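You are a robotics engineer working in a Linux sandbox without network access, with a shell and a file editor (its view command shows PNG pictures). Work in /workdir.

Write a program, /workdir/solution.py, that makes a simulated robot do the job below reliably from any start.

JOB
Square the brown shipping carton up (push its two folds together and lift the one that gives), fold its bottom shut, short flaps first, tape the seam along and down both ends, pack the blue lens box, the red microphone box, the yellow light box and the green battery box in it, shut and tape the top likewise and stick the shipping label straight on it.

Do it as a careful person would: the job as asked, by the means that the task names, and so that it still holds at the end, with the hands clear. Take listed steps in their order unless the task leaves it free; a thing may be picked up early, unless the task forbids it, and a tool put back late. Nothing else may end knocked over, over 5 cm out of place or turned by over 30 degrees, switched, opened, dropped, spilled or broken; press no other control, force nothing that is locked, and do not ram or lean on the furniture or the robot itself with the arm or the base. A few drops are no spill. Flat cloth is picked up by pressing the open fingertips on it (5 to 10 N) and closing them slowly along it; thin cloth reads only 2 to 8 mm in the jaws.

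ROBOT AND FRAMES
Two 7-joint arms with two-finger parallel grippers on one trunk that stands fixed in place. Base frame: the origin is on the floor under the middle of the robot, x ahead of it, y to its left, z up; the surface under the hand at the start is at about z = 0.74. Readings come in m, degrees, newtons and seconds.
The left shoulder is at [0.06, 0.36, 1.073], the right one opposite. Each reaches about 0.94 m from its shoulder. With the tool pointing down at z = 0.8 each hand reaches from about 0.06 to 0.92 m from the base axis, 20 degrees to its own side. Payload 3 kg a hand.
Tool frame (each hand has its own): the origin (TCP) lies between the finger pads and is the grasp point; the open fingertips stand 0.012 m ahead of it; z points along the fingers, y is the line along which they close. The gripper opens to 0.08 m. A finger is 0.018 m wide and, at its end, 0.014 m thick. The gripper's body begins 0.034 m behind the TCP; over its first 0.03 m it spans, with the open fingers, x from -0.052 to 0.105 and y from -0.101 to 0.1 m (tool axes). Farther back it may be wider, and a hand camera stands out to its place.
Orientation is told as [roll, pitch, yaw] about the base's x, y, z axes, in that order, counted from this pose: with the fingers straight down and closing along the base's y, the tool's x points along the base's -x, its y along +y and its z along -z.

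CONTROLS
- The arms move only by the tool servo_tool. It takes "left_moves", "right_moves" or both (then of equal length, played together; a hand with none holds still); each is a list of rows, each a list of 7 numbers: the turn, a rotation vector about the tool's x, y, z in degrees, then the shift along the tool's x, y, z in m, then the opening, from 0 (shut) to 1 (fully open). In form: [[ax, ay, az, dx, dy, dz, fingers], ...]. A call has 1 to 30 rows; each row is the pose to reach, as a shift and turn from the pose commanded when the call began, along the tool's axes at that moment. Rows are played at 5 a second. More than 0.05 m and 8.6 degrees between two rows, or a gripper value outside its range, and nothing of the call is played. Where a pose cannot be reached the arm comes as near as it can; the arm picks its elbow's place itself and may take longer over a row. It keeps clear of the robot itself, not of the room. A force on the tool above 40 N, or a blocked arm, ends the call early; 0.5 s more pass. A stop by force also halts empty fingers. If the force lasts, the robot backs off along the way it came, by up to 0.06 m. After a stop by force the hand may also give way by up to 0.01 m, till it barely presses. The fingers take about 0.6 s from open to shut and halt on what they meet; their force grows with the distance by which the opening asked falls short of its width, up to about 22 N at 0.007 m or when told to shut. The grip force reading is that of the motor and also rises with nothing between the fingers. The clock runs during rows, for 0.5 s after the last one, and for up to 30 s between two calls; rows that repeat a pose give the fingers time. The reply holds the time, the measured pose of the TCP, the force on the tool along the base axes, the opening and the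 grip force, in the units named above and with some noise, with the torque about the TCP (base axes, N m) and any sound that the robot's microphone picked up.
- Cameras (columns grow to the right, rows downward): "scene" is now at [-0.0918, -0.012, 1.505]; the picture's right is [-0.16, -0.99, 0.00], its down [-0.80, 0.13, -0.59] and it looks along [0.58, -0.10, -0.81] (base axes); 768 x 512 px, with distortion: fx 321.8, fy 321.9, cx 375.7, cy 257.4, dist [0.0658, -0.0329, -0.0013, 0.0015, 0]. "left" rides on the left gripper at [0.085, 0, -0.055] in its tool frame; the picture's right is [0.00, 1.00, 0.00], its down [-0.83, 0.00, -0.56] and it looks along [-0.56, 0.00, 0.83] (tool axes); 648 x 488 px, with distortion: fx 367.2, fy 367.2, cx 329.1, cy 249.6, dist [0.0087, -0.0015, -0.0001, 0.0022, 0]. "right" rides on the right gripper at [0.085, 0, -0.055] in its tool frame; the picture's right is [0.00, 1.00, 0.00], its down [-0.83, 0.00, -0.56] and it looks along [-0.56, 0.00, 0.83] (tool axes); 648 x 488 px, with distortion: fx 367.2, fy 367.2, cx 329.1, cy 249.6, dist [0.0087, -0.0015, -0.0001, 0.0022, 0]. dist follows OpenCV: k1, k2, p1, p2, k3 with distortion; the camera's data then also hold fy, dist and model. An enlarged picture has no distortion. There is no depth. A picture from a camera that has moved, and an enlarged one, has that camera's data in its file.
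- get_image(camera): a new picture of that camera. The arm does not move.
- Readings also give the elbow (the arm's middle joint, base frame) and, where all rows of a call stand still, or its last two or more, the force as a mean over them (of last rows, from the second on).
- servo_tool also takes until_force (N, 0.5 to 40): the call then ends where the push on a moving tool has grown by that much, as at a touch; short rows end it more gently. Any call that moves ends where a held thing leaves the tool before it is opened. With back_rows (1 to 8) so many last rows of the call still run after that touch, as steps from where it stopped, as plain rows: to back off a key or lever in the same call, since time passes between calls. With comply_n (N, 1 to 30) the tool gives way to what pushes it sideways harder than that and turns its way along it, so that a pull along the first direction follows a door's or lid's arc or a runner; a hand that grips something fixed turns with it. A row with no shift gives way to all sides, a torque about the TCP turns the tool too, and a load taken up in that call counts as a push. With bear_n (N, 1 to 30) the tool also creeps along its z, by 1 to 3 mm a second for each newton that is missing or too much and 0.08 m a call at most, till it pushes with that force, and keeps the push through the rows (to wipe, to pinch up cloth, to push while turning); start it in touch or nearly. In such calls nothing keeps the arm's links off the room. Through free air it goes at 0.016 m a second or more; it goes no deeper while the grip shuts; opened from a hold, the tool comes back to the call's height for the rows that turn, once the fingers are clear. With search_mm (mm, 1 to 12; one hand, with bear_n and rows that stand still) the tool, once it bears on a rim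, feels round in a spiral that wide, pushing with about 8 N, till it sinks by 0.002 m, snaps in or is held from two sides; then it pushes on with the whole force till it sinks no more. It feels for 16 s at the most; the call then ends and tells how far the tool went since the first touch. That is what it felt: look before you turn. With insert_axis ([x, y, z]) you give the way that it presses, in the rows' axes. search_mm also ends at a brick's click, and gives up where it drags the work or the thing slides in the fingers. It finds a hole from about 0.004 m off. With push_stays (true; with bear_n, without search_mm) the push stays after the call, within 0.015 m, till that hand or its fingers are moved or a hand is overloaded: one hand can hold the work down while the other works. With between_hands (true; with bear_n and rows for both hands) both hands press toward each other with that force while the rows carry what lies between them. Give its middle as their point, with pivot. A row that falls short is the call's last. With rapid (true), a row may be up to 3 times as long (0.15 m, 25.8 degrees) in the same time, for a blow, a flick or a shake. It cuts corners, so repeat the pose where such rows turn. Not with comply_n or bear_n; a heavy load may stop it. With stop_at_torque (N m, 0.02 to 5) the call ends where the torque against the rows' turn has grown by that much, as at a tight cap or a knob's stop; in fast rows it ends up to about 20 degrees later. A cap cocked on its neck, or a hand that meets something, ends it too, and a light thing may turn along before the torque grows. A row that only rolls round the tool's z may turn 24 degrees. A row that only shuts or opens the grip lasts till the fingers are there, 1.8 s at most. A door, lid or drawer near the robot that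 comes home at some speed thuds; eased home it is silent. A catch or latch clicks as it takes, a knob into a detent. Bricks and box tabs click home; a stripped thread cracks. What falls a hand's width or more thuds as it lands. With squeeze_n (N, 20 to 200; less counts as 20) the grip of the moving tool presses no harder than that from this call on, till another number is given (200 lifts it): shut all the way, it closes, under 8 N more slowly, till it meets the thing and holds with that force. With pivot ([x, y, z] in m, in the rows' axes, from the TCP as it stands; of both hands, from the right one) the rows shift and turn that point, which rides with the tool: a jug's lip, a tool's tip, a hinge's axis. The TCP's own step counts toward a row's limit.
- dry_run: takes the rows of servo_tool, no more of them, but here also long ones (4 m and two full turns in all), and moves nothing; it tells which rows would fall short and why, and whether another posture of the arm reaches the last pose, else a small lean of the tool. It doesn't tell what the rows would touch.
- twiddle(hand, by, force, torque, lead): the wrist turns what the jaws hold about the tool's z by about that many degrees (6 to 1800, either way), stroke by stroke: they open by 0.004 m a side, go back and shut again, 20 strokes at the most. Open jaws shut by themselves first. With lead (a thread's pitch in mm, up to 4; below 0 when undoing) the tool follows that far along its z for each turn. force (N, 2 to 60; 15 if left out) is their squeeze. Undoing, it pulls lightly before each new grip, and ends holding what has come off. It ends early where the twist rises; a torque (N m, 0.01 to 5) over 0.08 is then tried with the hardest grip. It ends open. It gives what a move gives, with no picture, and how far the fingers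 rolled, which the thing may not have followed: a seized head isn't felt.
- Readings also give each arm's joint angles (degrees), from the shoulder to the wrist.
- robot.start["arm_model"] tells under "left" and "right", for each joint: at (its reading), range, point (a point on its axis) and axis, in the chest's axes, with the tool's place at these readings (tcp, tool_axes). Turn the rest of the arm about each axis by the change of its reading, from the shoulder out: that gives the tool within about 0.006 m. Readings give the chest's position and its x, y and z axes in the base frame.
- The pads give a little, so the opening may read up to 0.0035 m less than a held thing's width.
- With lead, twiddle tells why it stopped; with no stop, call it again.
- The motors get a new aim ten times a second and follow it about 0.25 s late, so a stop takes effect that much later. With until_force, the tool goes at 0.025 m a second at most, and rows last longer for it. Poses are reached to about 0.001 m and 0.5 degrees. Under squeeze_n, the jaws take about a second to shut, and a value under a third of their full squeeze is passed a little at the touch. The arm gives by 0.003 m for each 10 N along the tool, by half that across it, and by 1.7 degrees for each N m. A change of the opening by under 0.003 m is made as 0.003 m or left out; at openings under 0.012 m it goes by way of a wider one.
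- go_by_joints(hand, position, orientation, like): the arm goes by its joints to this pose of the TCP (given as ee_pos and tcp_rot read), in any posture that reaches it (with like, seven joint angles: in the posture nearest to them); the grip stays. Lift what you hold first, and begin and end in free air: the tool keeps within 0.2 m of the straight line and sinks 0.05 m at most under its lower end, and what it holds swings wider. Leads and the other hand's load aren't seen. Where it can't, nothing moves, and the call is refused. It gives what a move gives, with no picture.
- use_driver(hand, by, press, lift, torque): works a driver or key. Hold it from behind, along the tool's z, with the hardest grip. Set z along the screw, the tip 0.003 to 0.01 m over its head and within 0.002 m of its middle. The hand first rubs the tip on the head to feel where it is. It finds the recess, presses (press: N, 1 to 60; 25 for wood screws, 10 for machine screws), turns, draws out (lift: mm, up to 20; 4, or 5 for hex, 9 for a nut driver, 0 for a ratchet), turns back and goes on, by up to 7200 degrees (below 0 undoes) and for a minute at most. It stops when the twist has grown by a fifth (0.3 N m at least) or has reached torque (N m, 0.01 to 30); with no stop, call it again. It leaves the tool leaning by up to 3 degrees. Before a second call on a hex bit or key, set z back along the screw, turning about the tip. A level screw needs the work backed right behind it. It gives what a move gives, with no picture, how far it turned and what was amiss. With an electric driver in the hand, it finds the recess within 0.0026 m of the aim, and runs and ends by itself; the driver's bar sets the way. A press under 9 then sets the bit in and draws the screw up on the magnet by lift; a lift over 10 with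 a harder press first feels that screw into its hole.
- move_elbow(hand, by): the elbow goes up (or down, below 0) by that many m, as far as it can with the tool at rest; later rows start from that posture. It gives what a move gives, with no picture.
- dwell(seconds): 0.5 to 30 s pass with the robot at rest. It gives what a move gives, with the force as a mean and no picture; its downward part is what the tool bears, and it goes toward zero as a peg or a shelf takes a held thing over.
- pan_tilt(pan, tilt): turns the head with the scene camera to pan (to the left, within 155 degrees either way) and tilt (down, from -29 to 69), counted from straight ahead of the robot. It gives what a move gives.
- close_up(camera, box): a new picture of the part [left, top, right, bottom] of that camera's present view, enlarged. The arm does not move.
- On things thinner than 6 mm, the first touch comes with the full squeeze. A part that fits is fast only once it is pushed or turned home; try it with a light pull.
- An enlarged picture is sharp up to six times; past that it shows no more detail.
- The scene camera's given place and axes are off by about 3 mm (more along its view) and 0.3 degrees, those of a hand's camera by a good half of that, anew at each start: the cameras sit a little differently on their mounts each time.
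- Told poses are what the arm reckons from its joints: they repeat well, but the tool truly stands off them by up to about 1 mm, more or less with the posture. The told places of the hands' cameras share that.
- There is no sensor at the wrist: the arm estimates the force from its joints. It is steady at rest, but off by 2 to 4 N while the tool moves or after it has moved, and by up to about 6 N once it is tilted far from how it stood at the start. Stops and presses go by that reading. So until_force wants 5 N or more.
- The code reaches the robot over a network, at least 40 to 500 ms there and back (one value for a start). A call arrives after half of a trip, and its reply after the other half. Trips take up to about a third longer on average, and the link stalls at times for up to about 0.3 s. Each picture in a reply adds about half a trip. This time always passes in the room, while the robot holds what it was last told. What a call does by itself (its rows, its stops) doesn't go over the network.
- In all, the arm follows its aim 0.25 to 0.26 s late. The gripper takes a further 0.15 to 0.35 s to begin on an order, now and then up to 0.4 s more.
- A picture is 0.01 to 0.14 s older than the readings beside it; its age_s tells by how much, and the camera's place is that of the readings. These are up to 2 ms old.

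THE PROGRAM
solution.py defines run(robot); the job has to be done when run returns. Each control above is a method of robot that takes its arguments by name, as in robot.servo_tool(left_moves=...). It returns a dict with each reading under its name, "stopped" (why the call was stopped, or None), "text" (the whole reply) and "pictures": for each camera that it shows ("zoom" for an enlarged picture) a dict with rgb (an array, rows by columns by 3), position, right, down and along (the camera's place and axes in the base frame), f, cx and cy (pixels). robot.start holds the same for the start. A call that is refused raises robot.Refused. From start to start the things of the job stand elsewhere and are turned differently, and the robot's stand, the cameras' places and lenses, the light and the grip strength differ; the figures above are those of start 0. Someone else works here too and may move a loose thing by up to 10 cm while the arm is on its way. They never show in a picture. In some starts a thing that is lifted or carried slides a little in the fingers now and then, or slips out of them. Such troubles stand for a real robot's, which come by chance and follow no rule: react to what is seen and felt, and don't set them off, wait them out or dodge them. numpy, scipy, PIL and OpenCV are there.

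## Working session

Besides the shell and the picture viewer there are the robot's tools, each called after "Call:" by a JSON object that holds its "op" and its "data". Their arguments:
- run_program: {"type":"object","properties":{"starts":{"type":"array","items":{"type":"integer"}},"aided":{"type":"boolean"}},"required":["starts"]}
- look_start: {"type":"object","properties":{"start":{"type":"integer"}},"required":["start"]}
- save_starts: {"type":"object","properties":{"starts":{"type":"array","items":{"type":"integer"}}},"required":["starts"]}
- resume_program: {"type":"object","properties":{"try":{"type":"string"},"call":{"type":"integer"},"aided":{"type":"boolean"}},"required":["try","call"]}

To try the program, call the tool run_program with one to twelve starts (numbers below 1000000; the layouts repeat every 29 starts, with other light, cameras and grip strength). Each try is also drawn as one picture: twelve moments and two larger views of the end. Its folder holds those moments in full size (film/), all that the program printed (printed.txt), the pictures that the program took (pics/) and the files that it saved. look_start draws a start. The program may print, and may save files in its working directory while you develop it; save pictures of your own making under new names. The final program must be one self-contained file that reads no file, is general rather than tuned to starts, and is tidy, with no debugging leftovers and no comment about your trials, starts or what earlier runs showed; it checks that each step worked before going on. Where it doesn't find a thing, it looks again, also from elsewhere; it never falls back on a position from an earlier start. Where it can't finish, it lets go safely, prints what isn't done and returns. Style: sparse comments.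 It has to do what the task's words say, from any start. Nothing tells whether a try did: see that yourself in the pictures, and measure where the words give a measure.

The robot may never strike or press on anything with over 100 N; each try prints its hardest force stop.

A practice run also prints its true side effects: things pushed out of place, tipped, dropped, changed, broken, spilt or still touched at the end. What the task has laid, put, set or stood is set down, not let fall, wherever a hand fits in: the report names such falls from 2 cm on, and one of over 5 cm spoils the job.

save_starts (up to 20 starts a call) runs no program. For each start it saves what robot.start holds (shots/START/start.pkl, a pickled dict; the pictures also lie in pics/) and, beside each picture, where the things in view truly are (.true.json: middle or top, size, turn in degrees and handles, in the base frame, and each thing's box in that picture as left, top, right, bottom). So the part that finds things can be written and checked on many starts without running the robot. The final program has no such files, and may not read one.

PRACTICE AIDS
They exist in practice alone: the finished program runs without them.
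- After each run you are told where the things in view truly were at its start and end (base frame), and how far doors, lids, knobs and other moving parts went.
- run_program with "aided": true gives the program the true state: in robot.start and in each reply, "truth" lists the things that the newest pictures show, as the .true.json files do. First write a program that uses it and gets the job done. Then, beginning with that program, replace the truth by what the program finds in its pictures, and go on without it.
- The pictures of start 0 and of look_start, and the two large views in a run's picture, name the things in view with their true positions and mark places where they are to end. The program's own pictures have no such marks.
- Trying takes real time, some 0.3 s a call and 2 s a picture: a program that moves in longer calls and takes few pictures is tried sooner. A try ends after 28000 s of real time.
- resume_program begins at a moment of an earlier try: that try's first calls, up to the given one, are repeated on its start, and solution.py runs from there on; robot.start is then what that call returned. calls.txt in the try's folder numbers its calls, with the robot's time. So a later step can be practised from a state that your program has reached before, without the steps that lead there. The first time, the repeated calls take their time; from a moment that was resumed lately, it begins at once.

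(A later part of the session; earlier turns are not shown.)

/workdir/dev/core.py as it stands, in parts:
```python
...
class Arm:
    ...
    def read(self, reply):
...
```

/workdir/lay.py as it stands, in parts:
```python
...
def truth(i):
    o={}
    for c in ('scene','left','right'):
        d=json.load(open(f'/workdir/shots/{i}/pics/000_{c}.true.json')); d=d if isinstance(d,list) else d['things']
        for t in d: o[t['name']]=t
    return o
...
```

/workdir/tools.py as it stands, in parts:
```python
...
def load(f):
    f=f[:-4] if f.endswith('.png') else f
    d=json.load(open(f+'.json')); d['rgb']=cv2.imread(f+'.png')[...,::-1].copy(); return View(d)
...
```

```bash
cd /workdir && for f in e2 e5 e12 e13 e14 e15 e17; do echo "#### $f"; cat dev/$f.py; done
```

```text
#### e2
def run(robot):
    rig = Rig(robot); L, R = rig.arms
    rig.picture('scene')
    def frame():
        t = T(rig, 'brown shipping carton'); c = vec(*t['centre'][:2], 0.74); a = math.radians(t['yaw'])
        return c, vec(math.cos(a), math.sin(a), 0), vec(-math.sin(a), math.cos(a), 0)
    c, ex, ey = frame()
    rig.move({L: [(c - 0.05 * ex + 0.1 * UP, down(0), 1)], R: [(c + 0.21 * ex + 0.1 * UP, down(0), 1)]})
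    rig.move({L: [(c - 0.05 * ex + 0.0185 * UP,)], R: [(c + 0.21 * ex + 0.0225 * UP,)]}, speed=0.1, hold=2)
    rig.move({a: [(a.p + 0.018 * ex,), (a.p + 0.018 * ex + 0.06 * UP,)] for a in rig.arms}, speed=0.08)
    c, ex, ey = frame()
    mid = c + 0.08 * ex
    def pose(th, push, hl, hr, tilt=0, roll=0):
        t = math.radians(th)
        d = math.sqrt(0.22 ** 2 + 0.16 ** 2 + 2 * 0.22 * 0.16 * math.cos(t)) + 0.004 * math.sin(t / 2)
        w = math.sqrt(d * d - (hl - hr) ** 2)
        Q = turn(ex, -roll)
        RL, RR = Q @ turn(ey, -tilt) @ axes(-UP, x=-ex), Q @ turn(ey, tilt) @ axes(-UP, x=-ex)
        A = mid - w / 2 * ex + hl * UP; B = mid + w / 2 * ex + hr * UP; u = unit(B - A)
        return {L: (A + u * push - RL @ vec(-0.009, 0, 0.012), RL, 0.6), R: (B - u * push - RR @ vec(0.009, 0, 0.012), RR, 0.6)}
    def go(*ps, **k): return rig.move({a: [p[a] for p in ps] for a in rig.arms}, **k)
    zl, zr = 0.0015, 0.007
    p = pose(0, -0.008, zl, zr)
    go({a: (p[a][0] + 0.06 * UP,) + p[a][1:] for a in p}); go(p, speed=0.1)
    go(pose(0, 0.0125, zl, zr), speed=0.03, hold=1); st(rig)
    go(pose(0, 0.0125, zl + 0.02, zr), speed=0.01); st(rig)
    go(pose(10, 0.010, 0.04, zr), pose(15, 0.007, 0.06, zr), speed=0.03); st(rig)
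    go(pose(20, 0.005, 0.09, 0.03), pose(30, 0.003, 0.13, 0.12, 10), pose(40, 0.003, 0.16, 0.16, 20), speed=0.08); st(rig)
    for tilt in (45, 65, 85):
        go(pose(45, 0.003, 0.17, 0.17, tilt), speed=0.05, spin=20); st(rig)
    rig.picture('scene', [200,130,560,370]); rig.picture('right', [204,250,444,430])
    go(*[pose(50, 0.003, 0.18, 0.18, 85, r) for r in (30, 60, 90)], speed=0.05, spin=30); st(rig)
    go(pose(50, 0.003, 0.136, 0.136, 85, 90), speed=0.05); st(rig)
    rig.picture('scene', [200,130,560,370])
    for top in (120, 135):
        go(*[pose(t, 0.002, 0.135, 0.135, 85, 90) for t in range(60, top + 1, 15)], speed=0.05, hold=2); st(rig)
        go(pose(55, 0.002, 0.135, 0.135, 85, 90), speed=0.05, hold=3); st(rig)
        rig.picture('scene', [200,130,560,370])
    print(L.joints, R.joints)
#### e5
def run(robot):
    rig = Rig(robot); L, R = rig.arms
    c, ex = carton(rig); c[2] = 0.9215; print(c, ex)
    t = -ex if ex[0] > 0 else ex; n = np.cross(t, UP)
    def go(*ps, **k): return rig.move({a: [p[a] for p in ps] for a in rig.arms}, **k)
    out = {L: t, R: -t}; side = {L: n, R: -n}
    def short(al, r, tilt):
        p = {}
        for a in rig.arms:
            Rt = turn(np.cross(UP, out[a]), tilt) @ axes(-UP, x=side[a])
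            p[a] = tip_pose(c, out[a], 0.11, al, r, Rt, vec(0, -0.047 * np.sign(Rt[:, 1] @ out[a]), 0.005)) + (1,)
        return p
    go(short(45, 0.06, 25)); st(rig)
    go(short(60, 0.052, 28), short(75, 0.045, 28), short(90, 0.04, 28), speed=0.05, hold=2); st(rig)
    go(short(105, 0.039, 28), short(120, 0.038, 28), short(140, 0.035, 20), speed=0.05, hold=2); st(rig)
    def flat(gap): return {a: (c + out[a] * (0.11 - gap + 0.04) - 0.022 * UP, axes(-UP, x=side[a]), 1) for a in rig.arms}
    go(short(155, 0.032, 8), flat(0.012), speed=0.05, hold=1); st(rig)
    go(flat(0.004), speed=0.02, hold=1); st(rig)
    go(flat(0.001), speed=0.02, hold=1); st(rig)
    go(short(155, 0.032, 8), short(140, 0.035, 20), short(110, 0.038, 28), short(70, 0.04, 28), speed=0.08, hold=2); st(rig)
    go({a: (a.p + 0.1 * UP,) for a in rig.arms}, hold=2); st(rig)
    out = side
    pose = {a: (turn(np.cross(UP, out[a]), 35) @ axes(-UP, x=out[a]), vec(0, 0, 0.005)) for a in rig.arms}
    def long(al, r): return {a: tip_pose(c, out[a], 0.08, al, r, *pose[a]) + (1,) for a in rig.arms}
    p = long(-20, 0.06)
    go({a: (a.p + 0.04 * UP + 0.15 * out[a],) for a in p}, {a: (p[a][0] + 0.1 * UP + 0.03 * out[a],) + p[a][1:] for a in p}, p); st(rig)
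    rig.picture('scene', [250,140,510,330])
    for als in ((0, 10), (20, 30, 45), (60, 75), (88,)):
        if go(*[long(al, 0.055) for al in als], speed=0.05, hold=2): st(rig); return
        st(rig)
    rig.picture('scene', [250,140,510,330])
    go({a: (a.p + 0.05 * UP + 0.05 * out[a],) for a in p}, {a: (a.p + 0.1 * UP + 0.15 * out[a],) for a in p}, hold=2); st(rig)
    rig.picture('scene', [250,140,510,330])
#### e12
def tbox(rig, rim):
    rig.picture('scene'); c, ex = carton(rig); y = math.degrees(math.atan2(ex[1], ex[0])) % 180
    y = y + 180 if y < 110 else y
    print('box', c, y); return Box(c, y, rim)
def run(robot):
    rig = Rig(robot); L, R = rig.arms; R.g = 0.0
    g = vec(0.5474, -0.304, 0.779) + 0.06 * heading(9)
    rig.move({R: [(vec(0.55, -0.3, 1.15), down(9)), (g + 0.1 * UP,)]}); rig.go(R, g, speed=0.05, hold=1); st(rig, 'gun down')
    rig.go(R, g=0.6, hold=3); rig.go(R, g + 0.25 * UP)
    b = tbox(rig, HIGH_RIM)
    p = clasp(rig, b, 0.868, -0.03)
    for a in rig.arms: rig.swing(a, p[a][0] + 0.14 * UP, p[a][1]); print(a.joints)
    rig.both(p); st(rig)
    rig.both(clasp(rig, b, 0.868, -0.008), speed=0.08); rig.both(clasp(rig, b, 0.868, 0.005), speed=0.02, hold=2); st(rig, 'clasp')
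    rig.both(clasp(rig, b, 0.94, 0.005), speed=0.08); st(rig)
    rig.both(*[clasp(rig, b, 0.94, 0.005, t) for t in (60, 70, 80, 90)], spin=25); st(rig); print(L.joints, R.joints)
    for sgn in (1, -1):
        ps = [clasp(rig, b, 0.94, 0.005, 90, sgn * r) for r in range(45, 181, 45)]
        print(sgn, 'camera x', ps[1][L][1][:, 0], [dry(rig, a, [q[a][:2] for q in ps])['text'][:200] for a in rig.arms])
    sgn = 1 if clasp(rig, b, 0.94, 0.005, 90, 90)[L][1][0, 0] < 0 else -1
    for rs in ((30, 60, 90), (120, 150, 180)):
        rig.both(*[clasp(rig, b, 0.94, 0.005, 90, sgn * r) for r in rs], spin=30); st(rig); print(L.joints, R.joints)
    rig.both(*[clasp(rig, b, 0.94, 0.005, t, 180) for t in (100, 115)], spin=25); st(rig)
    z = TABLE + 0.925 - 0.868
    rig.both(clasp(rig, b, z + 0.02, 0.005, 115, 180), speed=0.08); st(rig)
    rig.both(clasp(rig, b, z - 0.001, 0.005, 115, 180), speed=0.03, hold=2); st(rig)
    rig.picture('scene', [250, 160, 510, 330])
    rig.both(clasp(rig, b, z, -0.01, 115, 180), clasp(rig, b, z + 0.05, -0.05, 115, 180), clasp(rig, b, z + 0.2, -0.1, 115, 180), speed=0.08); st(rig)
    print(L.joints, R.joints)
    tbox(rig, LOW_RIM)
#### e13
def run(robot):
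    rig = Rig(robot); L, R = rig.arms
    b = tbox(rig, LOW_RIM, False)
    p = clasp(rig, b, 0.81, -0.04, 115, 180)
    rig.both(raised(p, 0.1), p); rig.both(clasp(rig, b, 0.81, -0.006, 115, 180), speed=0.08); rig.both(clasp(rig, b, 0.81, 0.005, 115, 180), speed=0.03, hold=1)
    b2 = Box((0.585, 0.02), 180, LOW_RIM)
    rig.both(clasp(rig, b, 0.82, 0.005, 115, 180), clasp(rig, b2, 0.82, 0.005, 115, 180), clasp(rig, b2, 0.81, 0.005, 115, 180), speed=0.06, hold=1); st(rig)
    rig.both(clasp(rig, b2, 0.81, -0.02, 115, 180), clasp(rig, b2, 1.0, -0.1, 115, 180), speed=0.12)
    b = tbox(rig, LOW_RIM)
    side = {L: b.n, R: -b.n}
    def long(al, r, lean, inside): return {a: on_flap(b, side[a], True, al, r, lean, inside) for a in rig.arms}
    p = long(8, 0.06, 20, True)
    rig.both({a: (a.p, p[a][1] @ turn(UP, 90 * np.sign((p[a][1] @ turn(UP, 90))[:, 0] @ b.t))) for a in p}, {a: (p[a][0] + 0.08 * UP, p[a][1]) for a in p}); st(rig); print(L.joints, R.joints)
    rig.both(p, speed=0.1); st(rig)
    for als in ((-10, -30), (-50, -70), (-85,)):
        rig.both(*[long(al, 0.06, 20, True) for al in als], speed=0.06, hold=1); st(rig)
    rig.both(long(-60, 0.06, 20, True), long(-20, 0.075, 20, True), raised(long(-20, 0.075, 20, True), 0.1), hold=2); st(rig)
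    rig.both({L: (vec(0.55, 0.33, 1.0), down(0)), R: (vec(0.5, -0.3, 1.05), down(0))})
    b = tbox(rig, LOW_RIM)
    rig.picture('scene', [250, 160, 510, 330])
    plan = (('red microphone box', 0.027, 0.012, 23, 25, 0.792), ('yellow light box', -0.027, 0.012, 23, 25, 0.792), ('green battery box', 0, -0.035, 0, 5, 0.811), ('blue lens box', 0, 0.035, 0, 25, 0.827))
    for name, s, n, tau, sig, z in plan:
        rig.picture('scene'); t = T(rig, name); b = tbox(rig, LOW_RIM, False)
        yaw = (t['yaw'] + 45) % 90 - 45; u = heading(yaw)
        top = vec(*t['centre'][:2], t['foot_top_z'][1]); Rp = leaning(u, sig, -u)
        rig.move({L: [(top + 0.1 * UP, Rp, min(1, (t['size'][1] + 0.02) / 0.08))]}); rig.go(L, top, speed=0.1, hold=1)
        rig.go(L, g=0.0, hold=1); w = L.width
        R0 = leaning(-b.n, sig, b.n); R1 = turn(np.cross(UP, -b.t * np.sign(s)), tau) @ R0 if s else R0
        over = b.c + n * b.n
        rig.move({L: [(top + 0.2 * UP,), (over + 0.13 * UP, R0)]}, hold=2); st(rig, name, [L]); print(w, L.joints)
        rig.go(L, over + 0.01 * UP, speed=0.08); st(rig, 'in', [L])
        goal = vec(*(over + s * b.t)[:2], z)
        rig.go(L, goal, R1, speed=0.04, spin=15, hold=2); st(rig, 'down', [L]); print('    ', T(rig, name))
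        rig.go(L, g=(w + 0.012) / 0.08, hold=3); print('    ', T(rig, name))
        rig.move({L: [(goal + 0.02 * UP,), (over + 0.02 * UP, R0), (over + 0.13 * UP,)]}, speed=0.08, spin=25); st(rig, 'out', [L])
        rig.go(L, vec(0.55, 0.33, 1.0), down(0))
    rig.picture('scene', [280, 180, 450, 310])
#### e14
def run(robot):
    rig = Rig(robot); L, R = rig.arms
    b = tbox(rig, LOW_RIM)
    side = {L: b.n, R: -b.n}; end = {L: b.t, R: -b.t}
    def short(al, r, lean): return {a: on_flap(b, end[a], False, al, r, lean) for a in rig.arms}
    p = short(-8, 0.06, 0)
    for a in (R, L): rig.swing(a, p[a][0] + 0.1 * UP, p[a][1]); print(a.joints)
    rig.go(L, g=1.0)
    rig.both(p, speed=0.1); st(rig)
    for als in ((10, 30), (50, 70), (85, 98)):
        rig.both(*[short(al, 0.055, al / 5) for al in als], speed=0.06, hold=1); st(rig)
    rig.picture('scene', [250, 130, 510, 330])
    rig.both(short(70, 0.055, 15), short(45, 0.06, 10), raised(short(30, 0.06, 10), 0.07), hold=1); st(rig)
    p = on_flap(b, side[R], True, -55, 0.062, 50)
    rig.go(R, R.p + vec(-0.05, -0.2, 0.03))
    rig.swing(R, p[0] + 0.1 * UP + 0.04 * side[R], p[1]); print(R.joints)
    Rh = leaning(b.n, 8, b.n); hold = b.c + 0.04 * b.n - 0.006 * UP - 0.012 * Rh[:, 2]
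    rig.move({L: [(hold + 0.1 * UP + 0.06 * b.t, leaning(b.n, 8, b.n + b.t)), (hold + 0.08 * UP, Rh)]}); print(L.joints)
    rig.go(L, hold, speed=0.05, hold=2); st(rig, 'hold')
    rig.move({R: [(p[0] + 0.03 * side[R] + 0.02 * UP,), p]}, speed=0.1); st(rig)
    for als in ((-35, -15, 0), (20, 40), (55,)):
        rig.move({R: [on_flap(b, side[R], True, al, 0.058, 45) for al in als]}, speed=0.06, hold=1); st(rig)
    rig.picture('scene', [250, 130, 510, 330])
    p = on_flap(b, side[L], True, -55, 0.062, 50)
    rig.move({L: [(hold + 0.09 * UP + 0.02 * b.n,), (p[0] + 0.09 * UP + 0.03 * side[L], p[1]), (p[0] + 0.03 * side[L] + 0.02 * UP,), p]}, speed=0.12); st(rig)
    for als in ((-35, -15, 0), (20, 40), (55,)):
        rig.move({L: [on_flap(b, side[L], True, al, 0.058, 45) for al in als]}, speed=0.06, hold=1); st(rig)
    rig.both(*[{a: on_flap(b, side[a], True, al, 0.055, 40) for a in rig.arms} for al in (72, 89)], speed=0.06, hold=2); st(rig)
    rig.both({a: (a.p + 0.05 * UP + 0.05 * side[a],) for a in rig.arms}, {a: (a.p + 0.13 * UP + 0.15 * side[a],) for a in rig.arms}, hold=2); st(rig)
    rig.picture('scene', [250, 130, 510, 330])
#### e15
def run(robot):
    rig = Rig(robot); L, R = rig.arms
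    b = tbox(rig, LOW_RIM); t = b.t; c = b.c + 0.003 * UP
    gt = T(rig, 'red tape gun'); u = heading(gt['yaw']); g = vec(*gt['centre']) - 0.0335 * u - 0.0176 * np.cross(UP, u)
    RL = leaning(t, 20, t); hold = c + 0.06 * t - 0.012 * RL[:, 2]
    rig.move({R: [(g + 0.2 * UP, down(gt['yaw']), 0.6), (g + 0.08 * UP,)], L: [(hold + 0.15 * UP + 0.15 * b.n, RL, 0.85)]}, speed=0.15)
    rig.go(R, g, speed=0.08, hold=1); rig.go(R, g=0.0, hold=4); print(R.width)
    rig.go(R, g + 0.03 * UP, speed=0.05); rig.go(R, g + 0.33 * UP, speed=0.15)
    def at(s, z, phi): return gun_pose(c + s * t + z * UP, t, phi)
    def to(ps, tag, **k):
        r = rig.move({R: [at(*p) for p in ps]}, hold=1, **k); st(rig, tag); return r
    p, Rm = at(-0.14, 0.1, 109)
    rig.move({R: [(p - 0.1 * b.n, Rm), (p,)]}, speed=0.15, spin=30); print(R.joints)
    rig.move({L: [(hold + 0.12 * UP,), (hold + 0.065 * UP,)]}); rig.go(L, hold - 0.005 * UP, speed=0.05, hold=2); st(rig, 'held')
    to([(-0.14, -0.06, 109)], 'by wall', speed=0.08)
    to([(-0.120, -0.06, 109)], 'press', speed=0.02)
    arc = [(-0.11 - 0.012 * math.cos(math.radians(a)), -0.002 + 0.012 * math.sin(math.radians(a)), 109 - a / 10) for a in (20, 45, 70, 90)]
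    to([(-0.120, -0.005, 109)] + arc, 'corner', speed=0.03)
    to([(-0.04, 0.008, 92)], 'top', speed=0.04, spin=15)
    RL = leaning(b.n, 35, b.n); hold2 = c + 0.062 * b.n + 0.003 * UP - 0.012 * RL[:, 2]
    rig.move({L: [(hold + 0.06 * UP,), (hold2 + 0.08 * UP + 0.08 * b.n + 0.06 * t, None), (hold2 + 0.04 * UP + 0.02 * b.n, RL, 1)]}); st(rig); rig.go(L, hold2 - 0.005 * UP, speed=0.05, hold=2); st(rig, 'held')
    to([(0.05, 0.007, 75), (0.105, 0.007, 58)], 'top', speed=0.05, spin=15)
    arc = [(0.11 + 0.012 * math.sin(math.radians(a)), -0.004 + 0.012 * math.cos(math.radians(a)), 58 - a / 5.5) for a in (0, 25, 50, 75, 90)]
    to(arc + [(0.120, -0.068, 42)], 'down', speed=0.03)
    for phi in (50, 56):
        f = math.radians(phi)
        to([(0.114 - 0.007 + 0.0255 * math.sin(f) - 0.0113 * math.cos(f), -0.068, phi)], 'cut', speed=0.03, spin=15)
        if 'snap' in rig.heard: break
    to([(0.15, -0.068, phi), (0.16, 0.06, 60)], 'away', speed=0.08)
    rig.move({L: [(L.p + 0.05 * UP,), (L.p + 0.15 * UP + 0.2 * b.n,)]})
    rig.move({R: [(g + 0.33 * UP, down(gt['yaw'])), (g + 0.04 * UP,)]}); rig.go(R, g, speed=0.05, hold=1); st(rig, 'gun down')
    rig.go(R, g=0.6, hold=3); rig.go(R, g + 0.25 * UP)
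    rig.picture('scene', [280, 180, 450, 310])
    pl, Rl = view_pose(c - 0.114 * t - 0.04 * UP, (-0.45, -0.6, -0.6), 0.25, vec(0.8, -0.6, 0)); print(pl)
    rig.swing(L, pl, Rl); rig.picture('left', [124, 100, 524, 400])
    rig.swing(L, vec(0.5, 0.3, 1.05), down(0))
#### e17
def run(robot):
    rig = Rig(robot); L, R = rig.arms
    b = Box((0.577, 0.018), 180, LOW_RIM); t = b.t
    u = vec(1, 0, 0); edge = vec(0.643, -0.397, 0.825)
    def lab(tag):
        st(rig, tag, [R]); x = T(rig, 'shipping label'); print('    ', x and (x['centre'], x['yaw'], x['tilt'], x['foot_top_z']))
    R0 = leaning(-u, 42, vec(0, -1, 0)); Rm = turn(R0[:, 1] * np.sign(R0[2, 1]), -30) @ R0
    p = edge + 0.008 * u
    rig.go(R, vec(0.55, -0.38, 1.05), g=0.4)
    rig.swing(R, p - 0.05 * u + 0.08 * UP, Rm); print(R.joints)
    rig.move({R: [(p - 0.04 * u,), (p,)]}, speed=0.08, hold=1); lab('at')
    rig.move({R: [(p + 0.012 * UP + 0.003 * u,)]}, speed=0.03); rig.go(R, g=0.0, hold=3); lab('shut')
    rig.move({R: [(p + 0.05 * UP + 0.02 * u,), (p + 0.15 * UP + 0.03 * u,)]}, speed=0.05, hold=3); lab('up')
    far = b.c + 0.002 * UP - 0.057 * t - 0.04 * b.n
    pl, Rl = view_pose(far + 0.05 * t + 0.03 * UP, (-0.25, -0.93, -0.25), 0.26, vec(1, 0, 0)); print(pl, Rl[:, 2])
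    rig.swing(L, pl, Rl)
    box = [184, 140, 464, 350]
    rig.go(R, far + 0.06 * t + 0.11 * UP, speed=0.12, hold=3); lab('over'); print(R.joints); rig.picture('left', box)
    for d, h in ((0.06, 0.085), (0.08, 0.06), (0.095, 0.04), (0.102, 0.025)):
        rig.go(R, far + d * t + h * UP, speed=0.03, hold=2); lab('lay'); rig.picture('left', box)
    rig.go(R, g=0.15, hold=3); lab('open'); rig.picture('left', box)
    rig.go(R, far + 0.125 * t + 0.03 * UP, speed=0.02, hold=2); lab('back'); rig.picture('left', box)
    rig.go(R, far + 0.15 * t + 0.05 * UP, speed=0.02, hold=2); lab('back'); rig.picture('left', box)
```

```bash
cd /workdir && cat dev/kin.py dev/dry.py tools.py lay.py sheet.py mk.sh ik2.py; ls runs
```

```text
class Chain:
    """Kinematics of one arm, from the model given at the start."""

    def __init__(self, model, chest, chest_axes):
        C = np.array(chest_axes, float).T
        self.q0 = np.array(model["at"], float)
        self.low, self.high = np.array(model["range"], float).T
        self.point = np.array(model["point"]) @ C.T + chest
        self.axis = np.array([unit(a) for a in model["axis"]]) @ C.T
        self.tcp = C @ np.array(model["tcp"]) + chest
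        self.tool = Rotation.from_matrix(C @ np.array(model["tool_axes"]).T).as_matrix()

    def forward(self, q):
        R, t = np.eye(3), np.zeros(3)
        points, spins = np.zeros((7, 3)), np.zeros((7, 3))
        steps = Rotation.from_rotvec(self.axis * np.radians(q - self.q0)[:, None]).as_matrix()
        for i in range(7):
            points[i], spins[i] = R @ self.point[i] + t, R @ self.axis[i]
            R = R @ steps[i]
            t = points[i] - R @ self.point[i]
        return R @ self.tcp + t, R @ self.tool, points, spins

    def solve(self, p, R, q, steps=60, ease=0.0):
        """Joint angles near q for a pose, or None; ease draws them toward the middle of their ranges."""
        q = np.array(q, float)
        middle, half = (self.low + self.high) / 2, (self.high - self.low) / 2
        for i in range(steps):
            at, rot, points, spins = self.forward(q)
            error = np.concatenate([p - at, 0.3 * np.radians(rotvec(R @ rot.T))])
            near = np.linalg.norm(error) < 3e-4
            if near and (not ease or i >= steps // 2):
                return q
            J = np.vstack([np.cross(spins, at - points).T, 0.3 * spins.T])
            inverse = J.T @ np.linalg.inv(J @ J.T + 1e-4 * np.eye(6))
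            dq = inverse @ error
            if ease and i < steps // 2:
                dq -= ease * (np.eye(7) - inverse @ J) @ ((q - middle) / half) ** 5
            q = np.clip(q + np.degrees(dq) * min(1.0, 0.4 / max(np.abs(dq).max(), 1e-9)), self.low + 1, self.high - 1)
        return None

    def margin(self, q):
        return float(np.minimum(q - self.low, self.high - q).min())
import json, time
def gp(roller, t, phi, beta, flip, gu=0.06):
    f = math.radians(phi); h = t * math.cos(f) + UP * math.sin(f); v = -t * math.sin(f) + UP * math.cos(f)
    b = math.radians(beta); z = np.cross(h, v) * math.cos(b) - h * math.sin(b)
    return roller + h * (0.236 - gu) + v * 0.0318, axes(z, y=v * flip)
def path(c, top, yaw, beta, flip, a=109, b=44, gu=0.06):
    t = vec(math.cos(math.radians(yaw)), math.sin(math.radians(yaw)), 0); C = vec(c[0], c[1], top)
    return [gp(C + t * s + UP * z, t, phi, beta, flip, gu) for s, z, phi in [(-.14, .06, a), (-.14, -.055, a), (-.12, -.055, a), (-.12, 0, a), (-.11, .012, 100), (0, .012, 85), (.11, .012, 55), (.12, 0, b), (.12, -.06, b), (.12, -.06, 56), (.15, .03, 56)]]
def dry(rig, a, poses):
    rows = [[round(float(v), 5) for v in (*rotvec(a.R.T @ R), *(a.R.T @ (p - a.p)), 1)] for p, R in poses]
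    return rig.robot.dry_run(**{a.name + '_moves': rows})
import json,cv2,numpy as np,sys
exec(open('/workdir/dev/core.py').read())
np.set_printoptions(precision=4, suppress=True, linewidth=200)
def load(f):
    f=f[:-4] if f.endswith('.png') else f
    d=json.load(open(f+'.json')); d['rgb']=cv2.imread(f+'.png')[...,::-1].copy(); return View(d)
def tri(*obs):
    A=np.zeros((3,3));b=np.zeros(3)
    for v,px in obs:
        d=unit(v.rays([px])[0]); M=np.eye(3)-np.outer(d,d); A+=M; b+=M@v.at
    p=np.linalg.solve(A,b); return p,[np.round(v.pixels(p)-px,1) for v,px in obs]
def ortho(v,o,ex,ey,xr,yr,res,grid=0.01):
    xs=np.arange(xr[0],xr[1],res); ys=np.arange(yr[1],yr[0],-res)
    P=np.asarray(o,float)+xs[None,:,None]*np.asarray(ex,float)+ys[:,None,None]*np.asarray(ey,float)
    im=v.sample(P)[...,::-1].copy(); ov=im.copy()
    if grid:
        for x in np.arange(np.ceil(xr[0]/grid)*grid,xr[1],grid):
            c=int(round((x-xr[0])/res)); cv2.line(ov,(c,0),(c,im.shape[0]),(0,255,255),1); cv2.putText(im,'%d'%round(x*1000),(c+2,12),0,0.38,(0,0,255),1)
        for y in np.arange(np.ceil(yr[0]/grid)*grid,yr[1],grid):
            c=int(round((yr[1]-y)/res)); cv2.line(ov,(0,c),(im.shape[1],c),(0,255,255),1); cv2.putText(im,'%d'%round(y*1000),(2,c-2),0,0.38,(0,0,255),1)
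        im=cv2.addWeighted(im,0.75,ov,0.25,0)
    return im
exec(open('/workdir/dev/kin.py').read())
import pickle
def chains(i=0):
    d=pickle.load(open(f'/workdir/shots/{i}/start.pkl','rb'))
    return {n:Chain(d['arm_model'][n],np.array(d['chest position']),d['chest axes']) for n in ('left','right')}
exec(open('/workdir/tools.py').read())
def truth(i):
    o={}
    for c in ('scene','left','right'):
        d=json.load(open(f'/workdir/shots/{i}/pics/000_{c}.true.json')); d=d if isinstance(d,list) else d['things']
        for t in d: o[t['name']]=t
    return o
if __name__=='__main__':
    ims=[]
    for i in map(int,sys.argv[1:]):
        l=truth(i)['shipping label']['centre']; v=load(f'shots/{i}/pics/000_scene')
        im=ortho(v,(l[0],l[1]+0.41,0.74),(0,-1,0),(1,0,0),(-0.55,0.55),(-0.3,0.6),0.0034,0.1)
        cv2.putText(im,f'{i} {l[0]:.2f} {l[1]+.41:.2f}',(100,im.shape[0]-6),0,0.5,(255,0,0),2); ims.append(im)
    cv2.imwrite('v/a.png',np.vstack([np.hstack(ims[k:k+4]) for k in range(0,len(ims),4)]))
import sys,cv2,numpy as np,glob,os
# usage: sheet.py out cols width files...
out,cols,w=sys.argv[1],int(sys.argv[2]),int(sys.argv[3]); fs=sys.argv[4:]
h=w*3//4 if not all(cv2.imread(f).shape[1]==768 for f in fs) else w*2//3
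ims=[]
for f in fs:
    im=cv2.imread(f); s=min(w/im.shape[1],h/im.shape[0]); im=cv2.resize(im,None,fx=s,fy=s,interpolation=cv2.INTER_AREA if s<1 else cv2.INTER_CUBIC)
    c=np.zeros((h,w,3),np.uint8); c[:im.shape[0],:im.shape[1]]=im[:h,:w]
    cv2.putText(c,os.path.basename(f)[:-4],(4,16),0,0.55,(0,0,255),2); ims.append(c)
while len(ims)%cols: ims.append(np.zeros_like(ims[0]))
cv2.imwrite(out,np.vstack([np.hstack(ims[i:i+cols]) for i in range(0,len(ims),cols)]))
#!/bin/bash
cat dev/core.py dev/kin.py dev/dbg.py "$@" > solution.py && python3 -m py_compile solution.py
exec(open('ik1.py').read().split("if __name__")[0])
from multiprocessing import Pool
def f(a):
    gam,psi,flip=a; s='%d %d %d: '%a
    R0=leaning(vec(-1,0,0),90-gam,vec(0,-flip,0)); R=turn(R0[:,1]*np.sign(R0[2,1]),psi)@R0
    for xl,yl in ((.492,-.463),(.5,-.297),(.5,-.38),(.6,-.37),(.75,-.447)):
        for p in (vec(xl-.05,yl,.836),vec(xl-.165,max(yl+.37,-.02),.875)):
            q=[q for q in sols(C,p,R,14) if abs(q[0])<110]; s+='%3d '%(C.margin(q[0]) if q else -1)
        s+='| '
    return s+str(np.round(R[:,2],2))
import os; print(os.cpu_count())
with Pool(4) as P:
    for s in P.map(f,[(g,p,fl) for g in (42,) for p in (0,30,50,70,-30,-50) for fl in (1,-1)]): print(s)
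003_start1
004_start0
005_start0
006_start0
007_start0
008_start0
009_start19
010_start25
011_start25
012_start25
013_start25
014_start25
015_start25
016_start25
017_start25
018_start25
019_start25
020_start25
021_start25
022_start25
023_start25
024_start25
025_start25
026_start25
027_start25
028_start25
029_start25
030_start25
031_start25
032_start25
033_start25
034_start25
035_start25
036_start25
037_start25
```

View /workdir/start0/pics/000_scene.png

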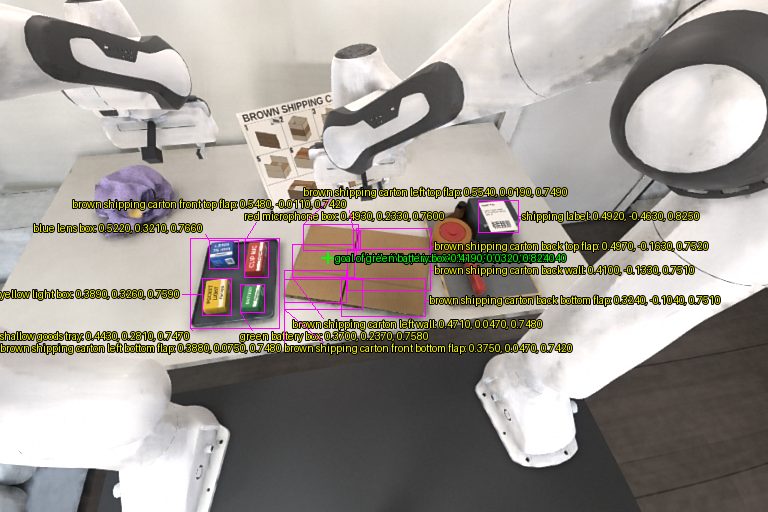

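```bash
cd /workdir && cat > /tmp/l.py <<'E'
exec(open('/workdir/lay.py').read().split("if __name__")[0])
import pickle
for i in range(29):
    t=truth(i); d=pickle.load(open(f'shots/{i}/start.pkl','rb'))
    g=lambda n: (np.round(t[n]['centre'][:2],3).tolist(), round(t[n]['yaw'])) if n in t else None
    print(i,'lab',g('shipping label'),'car',g('brown shipping carton'),'gun',g('red tape gun'),'tray',g('shallow goods tray'),'head',d['head pan, tilt'], np.round(d['chest position'],2))
print(list(truth(0).keys()))
E
python3 /tmp/l.py; python3 lay.py 0 1 2 3 4 5 6 7 8 9 10 11 12 13 14 15
```

```text
0 lab ([0.492, -0.463], -92) car ([0.461, 0.018], -109) gun None tray ([0.443, 0.281], -92) head [-9.4, 53.9] [0.   0.   1.07]
1 lab ([0.5, -0.297], -90) car ([0.439, 0.19], -83) gun ([0.44, -0.173], 0) tray ([0.43, 0.445], -90) head [11.4, 51.0] [0.   0.   1.07]
2 lab ([0.7, -0.397], -90) car ([0.672, 0.062], -88) gun None tray ([0.63, 0.345], -90) head [1.1, 46.4] [0.   0.   1.07]
3 lab ([0.662, -0.453], -90) car ([0.591, 0.013], -89) gun ([0.602, -0.328], 0) tray ([0.597, 0.29], -90) head [-1.5, 47.6] [-0.   -0.    1.07]
4 lab ([0.504, -0.407], -90) car ([0.462, 0.079], -87) gun None tray ([0.438, 0.336], -90) head [-4.1, 53.3] [0.   0.   1.07]
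5 lab ([0.75, -0.447], -90) car ([0.648, 0.053], -108) gun ([0.69, -0.322], 0) tray None head [-13.2, 35.8] [ 0.   -0.    1.07]
6 lab ([0.5, -0.498], -93) car ([0.408, -0.006], -92) gun ([0.446, -0.371], -3) tray ([0.467, 0.246], -93) head [-9.3, 51.9] [ 0.   -0.    1.07]
7 lab ([0.55, -0.297], -90) car ([0.457, 0.182], -81) gun ([0.49, -0.173], 0) tray ([0.48, 0.445], -90) head [12.5, 50.1] [ 0.   -0.    1.07]
8 lab ([0.516, -0.303], -90) car ([0.442, 0.21], -87) gun ([0.454, -0.179], 0) tray ([0.441, 0.438], -90) head [2.8, 53.3] [ 0.   -0.    1.07]
9 lab ([0.584, -0.406], -94) car ([0.566, 0.099], -81) gun ([0.532, -0.278], -4) tray ([0.562, 0.339], -94) head [-3.2, 49.1] [-0.   -0.    1.07]
10 lab ([0.512, -0.462], -90) car ([0.466, 0.022], -113) gun ([0.451, -0.338], 0) tray ([0.441, 0.28], -90) head [-5.3, 53.4] [-0.   -0.    1.07]
11 lab ([0.548, -0.37], -91) car ([0.458, 0.138], -101) gun ([0.489, -0.245], -1) tray ([0.487, 0.373], -91) head [2.1, 52.0] [0.   0.   1.07]
12 lab ([0.595, -0.348], -90) car ([0.502, 0.12], -91) gun ([0.535, -0.223], 0) tray ([0.53, 0.395], -90) head [1.6, 50.1] [-0.    0.    1.07]
13 lab ([0.701, -0.42], -90) car ([0.639, 0.053], -81) gun ([0.642, -0.295], 0) tray ([0.638, 0.323], -90) head [-5.2, 46.9] [ 0.   -0.    1.07]
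14 lab ([0.5, -0.347], -90) car ([0.447, 0.134], -88) gun None tray ([0.43, 0.395], -90) head [4.3, 52.3] [0.   0.   1.07]
15 lab ([0.561, -0.41], -90) car ([0.511, 0.067], -102) gun ([0.5, -0.286], 0) tray ([0.485, 0.331], -90) head [0.7, 52.0] [-0.    0.    1.07]
16 lab ([0.583, -0.457], -95) car ([0.552, 0.038], -83) gun ([0.533, -0.328], -5) tray ([0.576, 0.288], -95) head [-1.8, 47.1] [0.   0.   1.07]
17 lab ([0.603, -0.369], -90) car ([0.557, 0.113], -99) gun None tray ([0.533, 0.373], -90) head [-1.8, 50.4] [ 0.   -0.    1.07]
18 lab ([0.504, -0.418], -91) car ([0.448, 0.054], -86) gun None tray ([0.446, 0.325], -91) head [-0.6, 54.2] [-0.    0.    1.07]
19 lab ([0.55, -0.347], -90) car ([0.465, 0.145], -90) gun ([0.49, -0.223], 0) tray ([0.48, 0.395], -90) head [4.9, 51.2] [-0.   -0.    1.07]
20 lab ([0.53, -0.506], -92) car ([0.49, -0.016], -76) gun ([0.474, -0.38], -2) tray ([0.488, 0.238], -92) head [-5.8, 52.9] [0.   0.   1.07]
21 lab ([0.695, -0.407], -91) car ([0.606, 0.091], -99) gun ([0.636, -0.282], -1) tray ([0.632, 0.336], -91) head [-2.0, 45.9] [0.   0.   1.07]
22 lab ([0.538, -0.367], -93) car ([0.5, 0.129], -86) gun ([0.486, -0.239], -3) tray ([0.513, 0.378], -93) head [0.5, 49.8] [ 0.   -0.    1.07]
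23 lab ([0.6, -0.497], -90) car ([0.536, -0.023], -98) gun ([0.54, -0.373], 0) tray ([0.53, 0.245], -90) head [-4.6, 49.0] [ 0.   -0.    1.07]
24 lab ([0.642, -0.353], -91) car ([0.589, 0.121], -89) gun ([0.584, -0.227], -1) tray ([0.586, 0.39], -91) head [2.1, 46.6] [-0.    0.    1.07]
25 lab ([0.7, -0.397], -90) car ([0.557, 0.113], -92) gun None tray ([0.63, 0.345], -90) head [-2.9, 45.6] [ 0.   -0.    1.07]
26 lab ([0.514, -0.447], -91) car ([0.454, 0.06], -102) gun None tray ([0.455, 0.296], -91) head [-7.0, 54.0] [-0.   -0.    1.07]
27 lab ([0.546, -0.413], -92) car ([0.492, 0.061], -94) gun ([0.49, -0.286], -2) tray ([0.504, 0.331], -92) head [-4.4, 50.1] [0.   0.   1.07]
28 lab ([0.501, -0.398], -91) car ([0.459, 0.097], -95) gun ([0.442, -0.273], -1) tray ([0.439, 0.345], -91) head [4.0, 51.8] [ 0.   -0.    1.07]
['brown shipping carton', 'blue lens box', 'brown shipping carton inside', 'red microphone box', 'yellow light box', 'green battery box', 'shipping label', 'brown shipping carton back top flap', 'brown shipping carton back wall', 'brown shipping carton front top flap', 'brown shipping carton left top flap', 'brown shipping carton left wall', 'brown shipping carton back bottom flap', 'brown shipping carton front bottom flap', 'brown shipping carton left bottom flap', 'shallow goods tray']
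```

View /workdir/v/a.png

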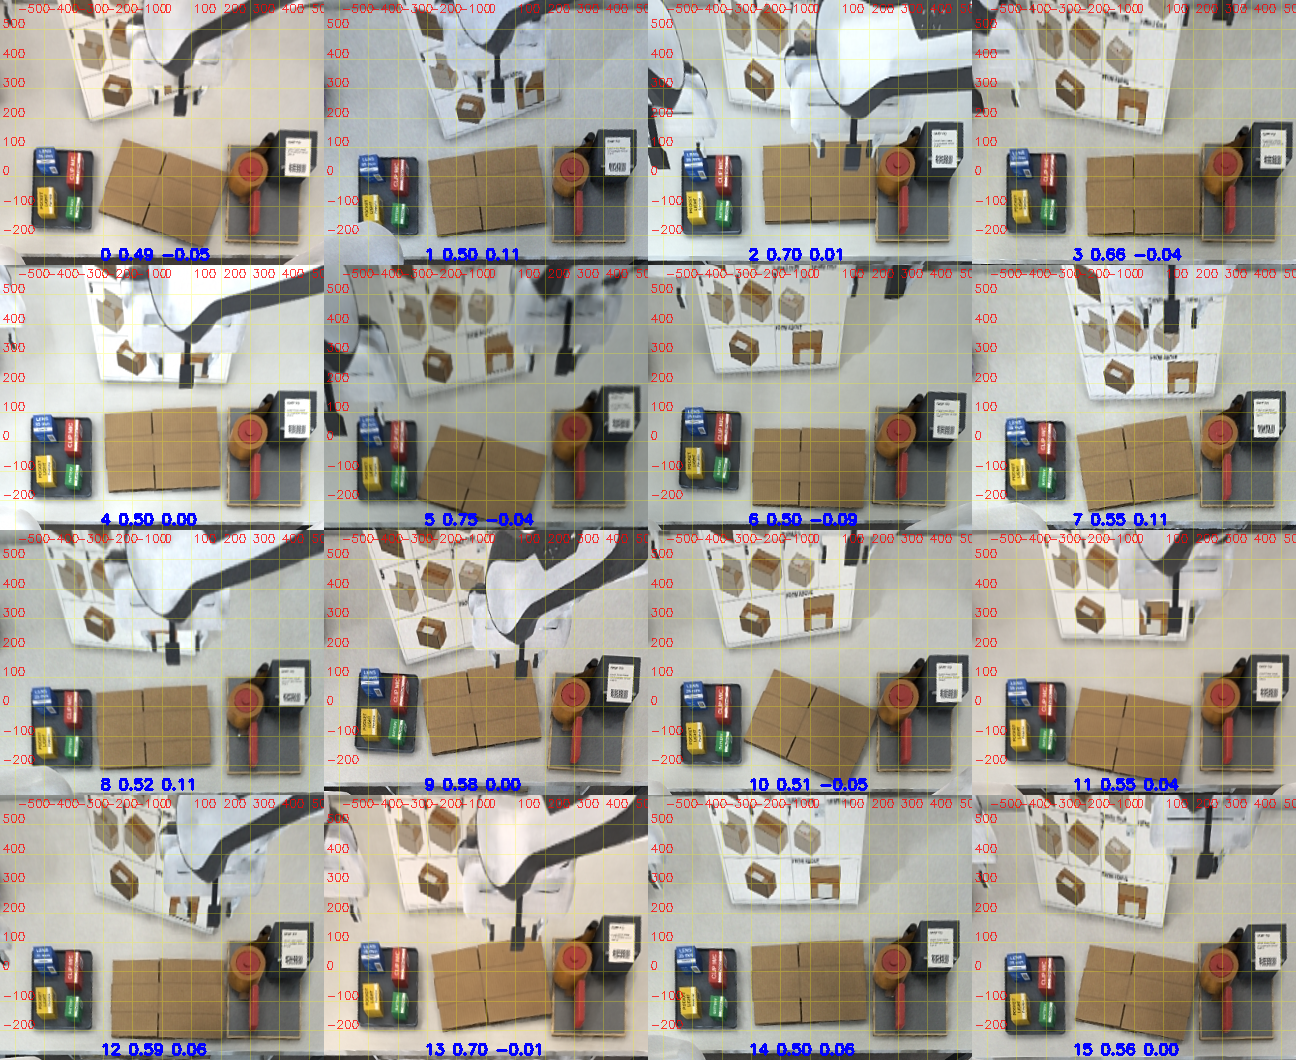

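```bash
cd /workdir && for r in 017 021 032 033 034 035; do echo "== $r"; grep -E '^\[|^box|^0\.0[0-9]+ \[' runs/${r}_start25/printed.txt | cut -c1-170; done; sed -n 1,40p ik1.py; ls runs/035_start25 runs/035_start25/pics
```

```text
== 017
[-50.1  50.8  46.7 121.6  54.6  68.4 -57.4] [ -4.6  34.5   3.4 124.9  84.9  90.1 110.7]
== 021
[0.5035 0.0185 0.9215] [-0.9994 -0.0349  0.    ]
== 032
box [0.506 0.019 0.871] 183.0
[ -39.1  -12.8   50.6  142.2   74.2   61.1 -123.9]
[  16.1   -2.7    0.8  136.6   65.8   54.7 -121. ]
[ -44.2   29.    50.9  139.    87.3   67.3 -159. ] [  10.3   22.3   -0.3  132.8   96.4   86.9 -155.2]
[-43.3  28.5  50.  139.   87.9  67.8 -69. ] [  7.8  22.4   2.3 133.   96.3  86.2 -65.5]
[-42.4  28.   49.1 139.   87.9  68.3  21.2] [  7.4  22.4   2.7 132.8  95.8  85.9  24.7]
[-44.8  -5.4  42.  144.5  76.3  73.4  41.7] [  7.6   1.6  -5.1 137.7  72.7  71.6  43.5]
box [0.506  0.0195 0.792 ] 183.0
== 033
box [0.506  0.0195 0.792 ] 183.0
box [0.5855 0.02   0.792 ] 180.0
[-28.4  17.   54.5 122.1   7.4  39.8 -71.8] [ 17.2  13.4  11.1 117.5  22.6  42.3 -78.5]
box [0.5825 0.0185 0.792 ] 180.0
box [0.5825 0.0185 0.792 ] 180.0
0.0437 [ -6.1  41.3  57.5  92.4 -49.3  89.3 -27.6]
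box [0.5825 0.0185 0.792 ] 180.0
0.0517 [ -8.8  44.1  62.   92.4 -52.7  91.2 -25.8]
box [0.5825 0.0185 0.792 ] 180.0
0.0437 [-15.3  43.9  65.6  97.8 -45.5  71.6 -27. ]
box [0.5825 0.018  0.792 ] 180.0
0.0577 [-13.9  43.7  65.1  96.1 -53.8  90.5 -26.1]
== 034
box [0.5825 0.018  0.792 ] 180.0
[  12.8   46.6   28.3   63.5  -20.8   74.4 -141.1]
[-68.7   0.3 110.1 129.6  -0.6  50.5  41.8]
[ -46.3   17.1   57.8  128.9   52.6   45.9 -119.8]
[-111.9  -24.   138.3  116.4   32.5   46.2  -83.7]
== 035
box [0.5755 0.019  0.792 ] 180.0
[-7.4 58.2 41.9 61.8 64.1 61.  87.7]
[0.7482 0.0972 0.9347]
exec(open('tools.py').read()); exec(open('dev/box.py').read())
ch=chains(); C=ch['right']; print(C.low,C.high)
rng=np.random.default_rng(0)
def sols(C,p,R,n=25):
    out=[]
    for k in range(n):
        q=C.solve(p,R,C.low+(C.high-C.low)*(0.15+0.7*rng.random(7)),steps=80,ease=0.15)
        if q is not None and not any(np.abs(q-o).max()<40 for o in out): out.append(q)
    return sorted(out,key=lambda q:-C.margin(q))
if __name__=='__main__':
  for xl,yl in ((.492,-.463),(.5,-.297),(.75,-.447)):
    for gam in (40,55):
        R=leaning(vec(-1,0,0),90-gam,vec(0,-1,0))
        for tag,p in (('pick',vec(xl-.05,yl,.836)),('place',vec(xl-.165,yl+.37,.875))):
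            print(xl,yl,gam,tag,[(np.round(q).astype(int).tolist(),round(C.margin(q))) for q in sols(C,p,R)[:3]])
runs/035_start25:
calls.txt
film
film.png
pics
printed.txt
solution.py

runs/035_start25/pics:
256_zoom.json
256_zoom.png
257_scene.json
257_scene.png
284_zoom.json
284_zoom.png
286_zoom.json
286_zoom.png
```

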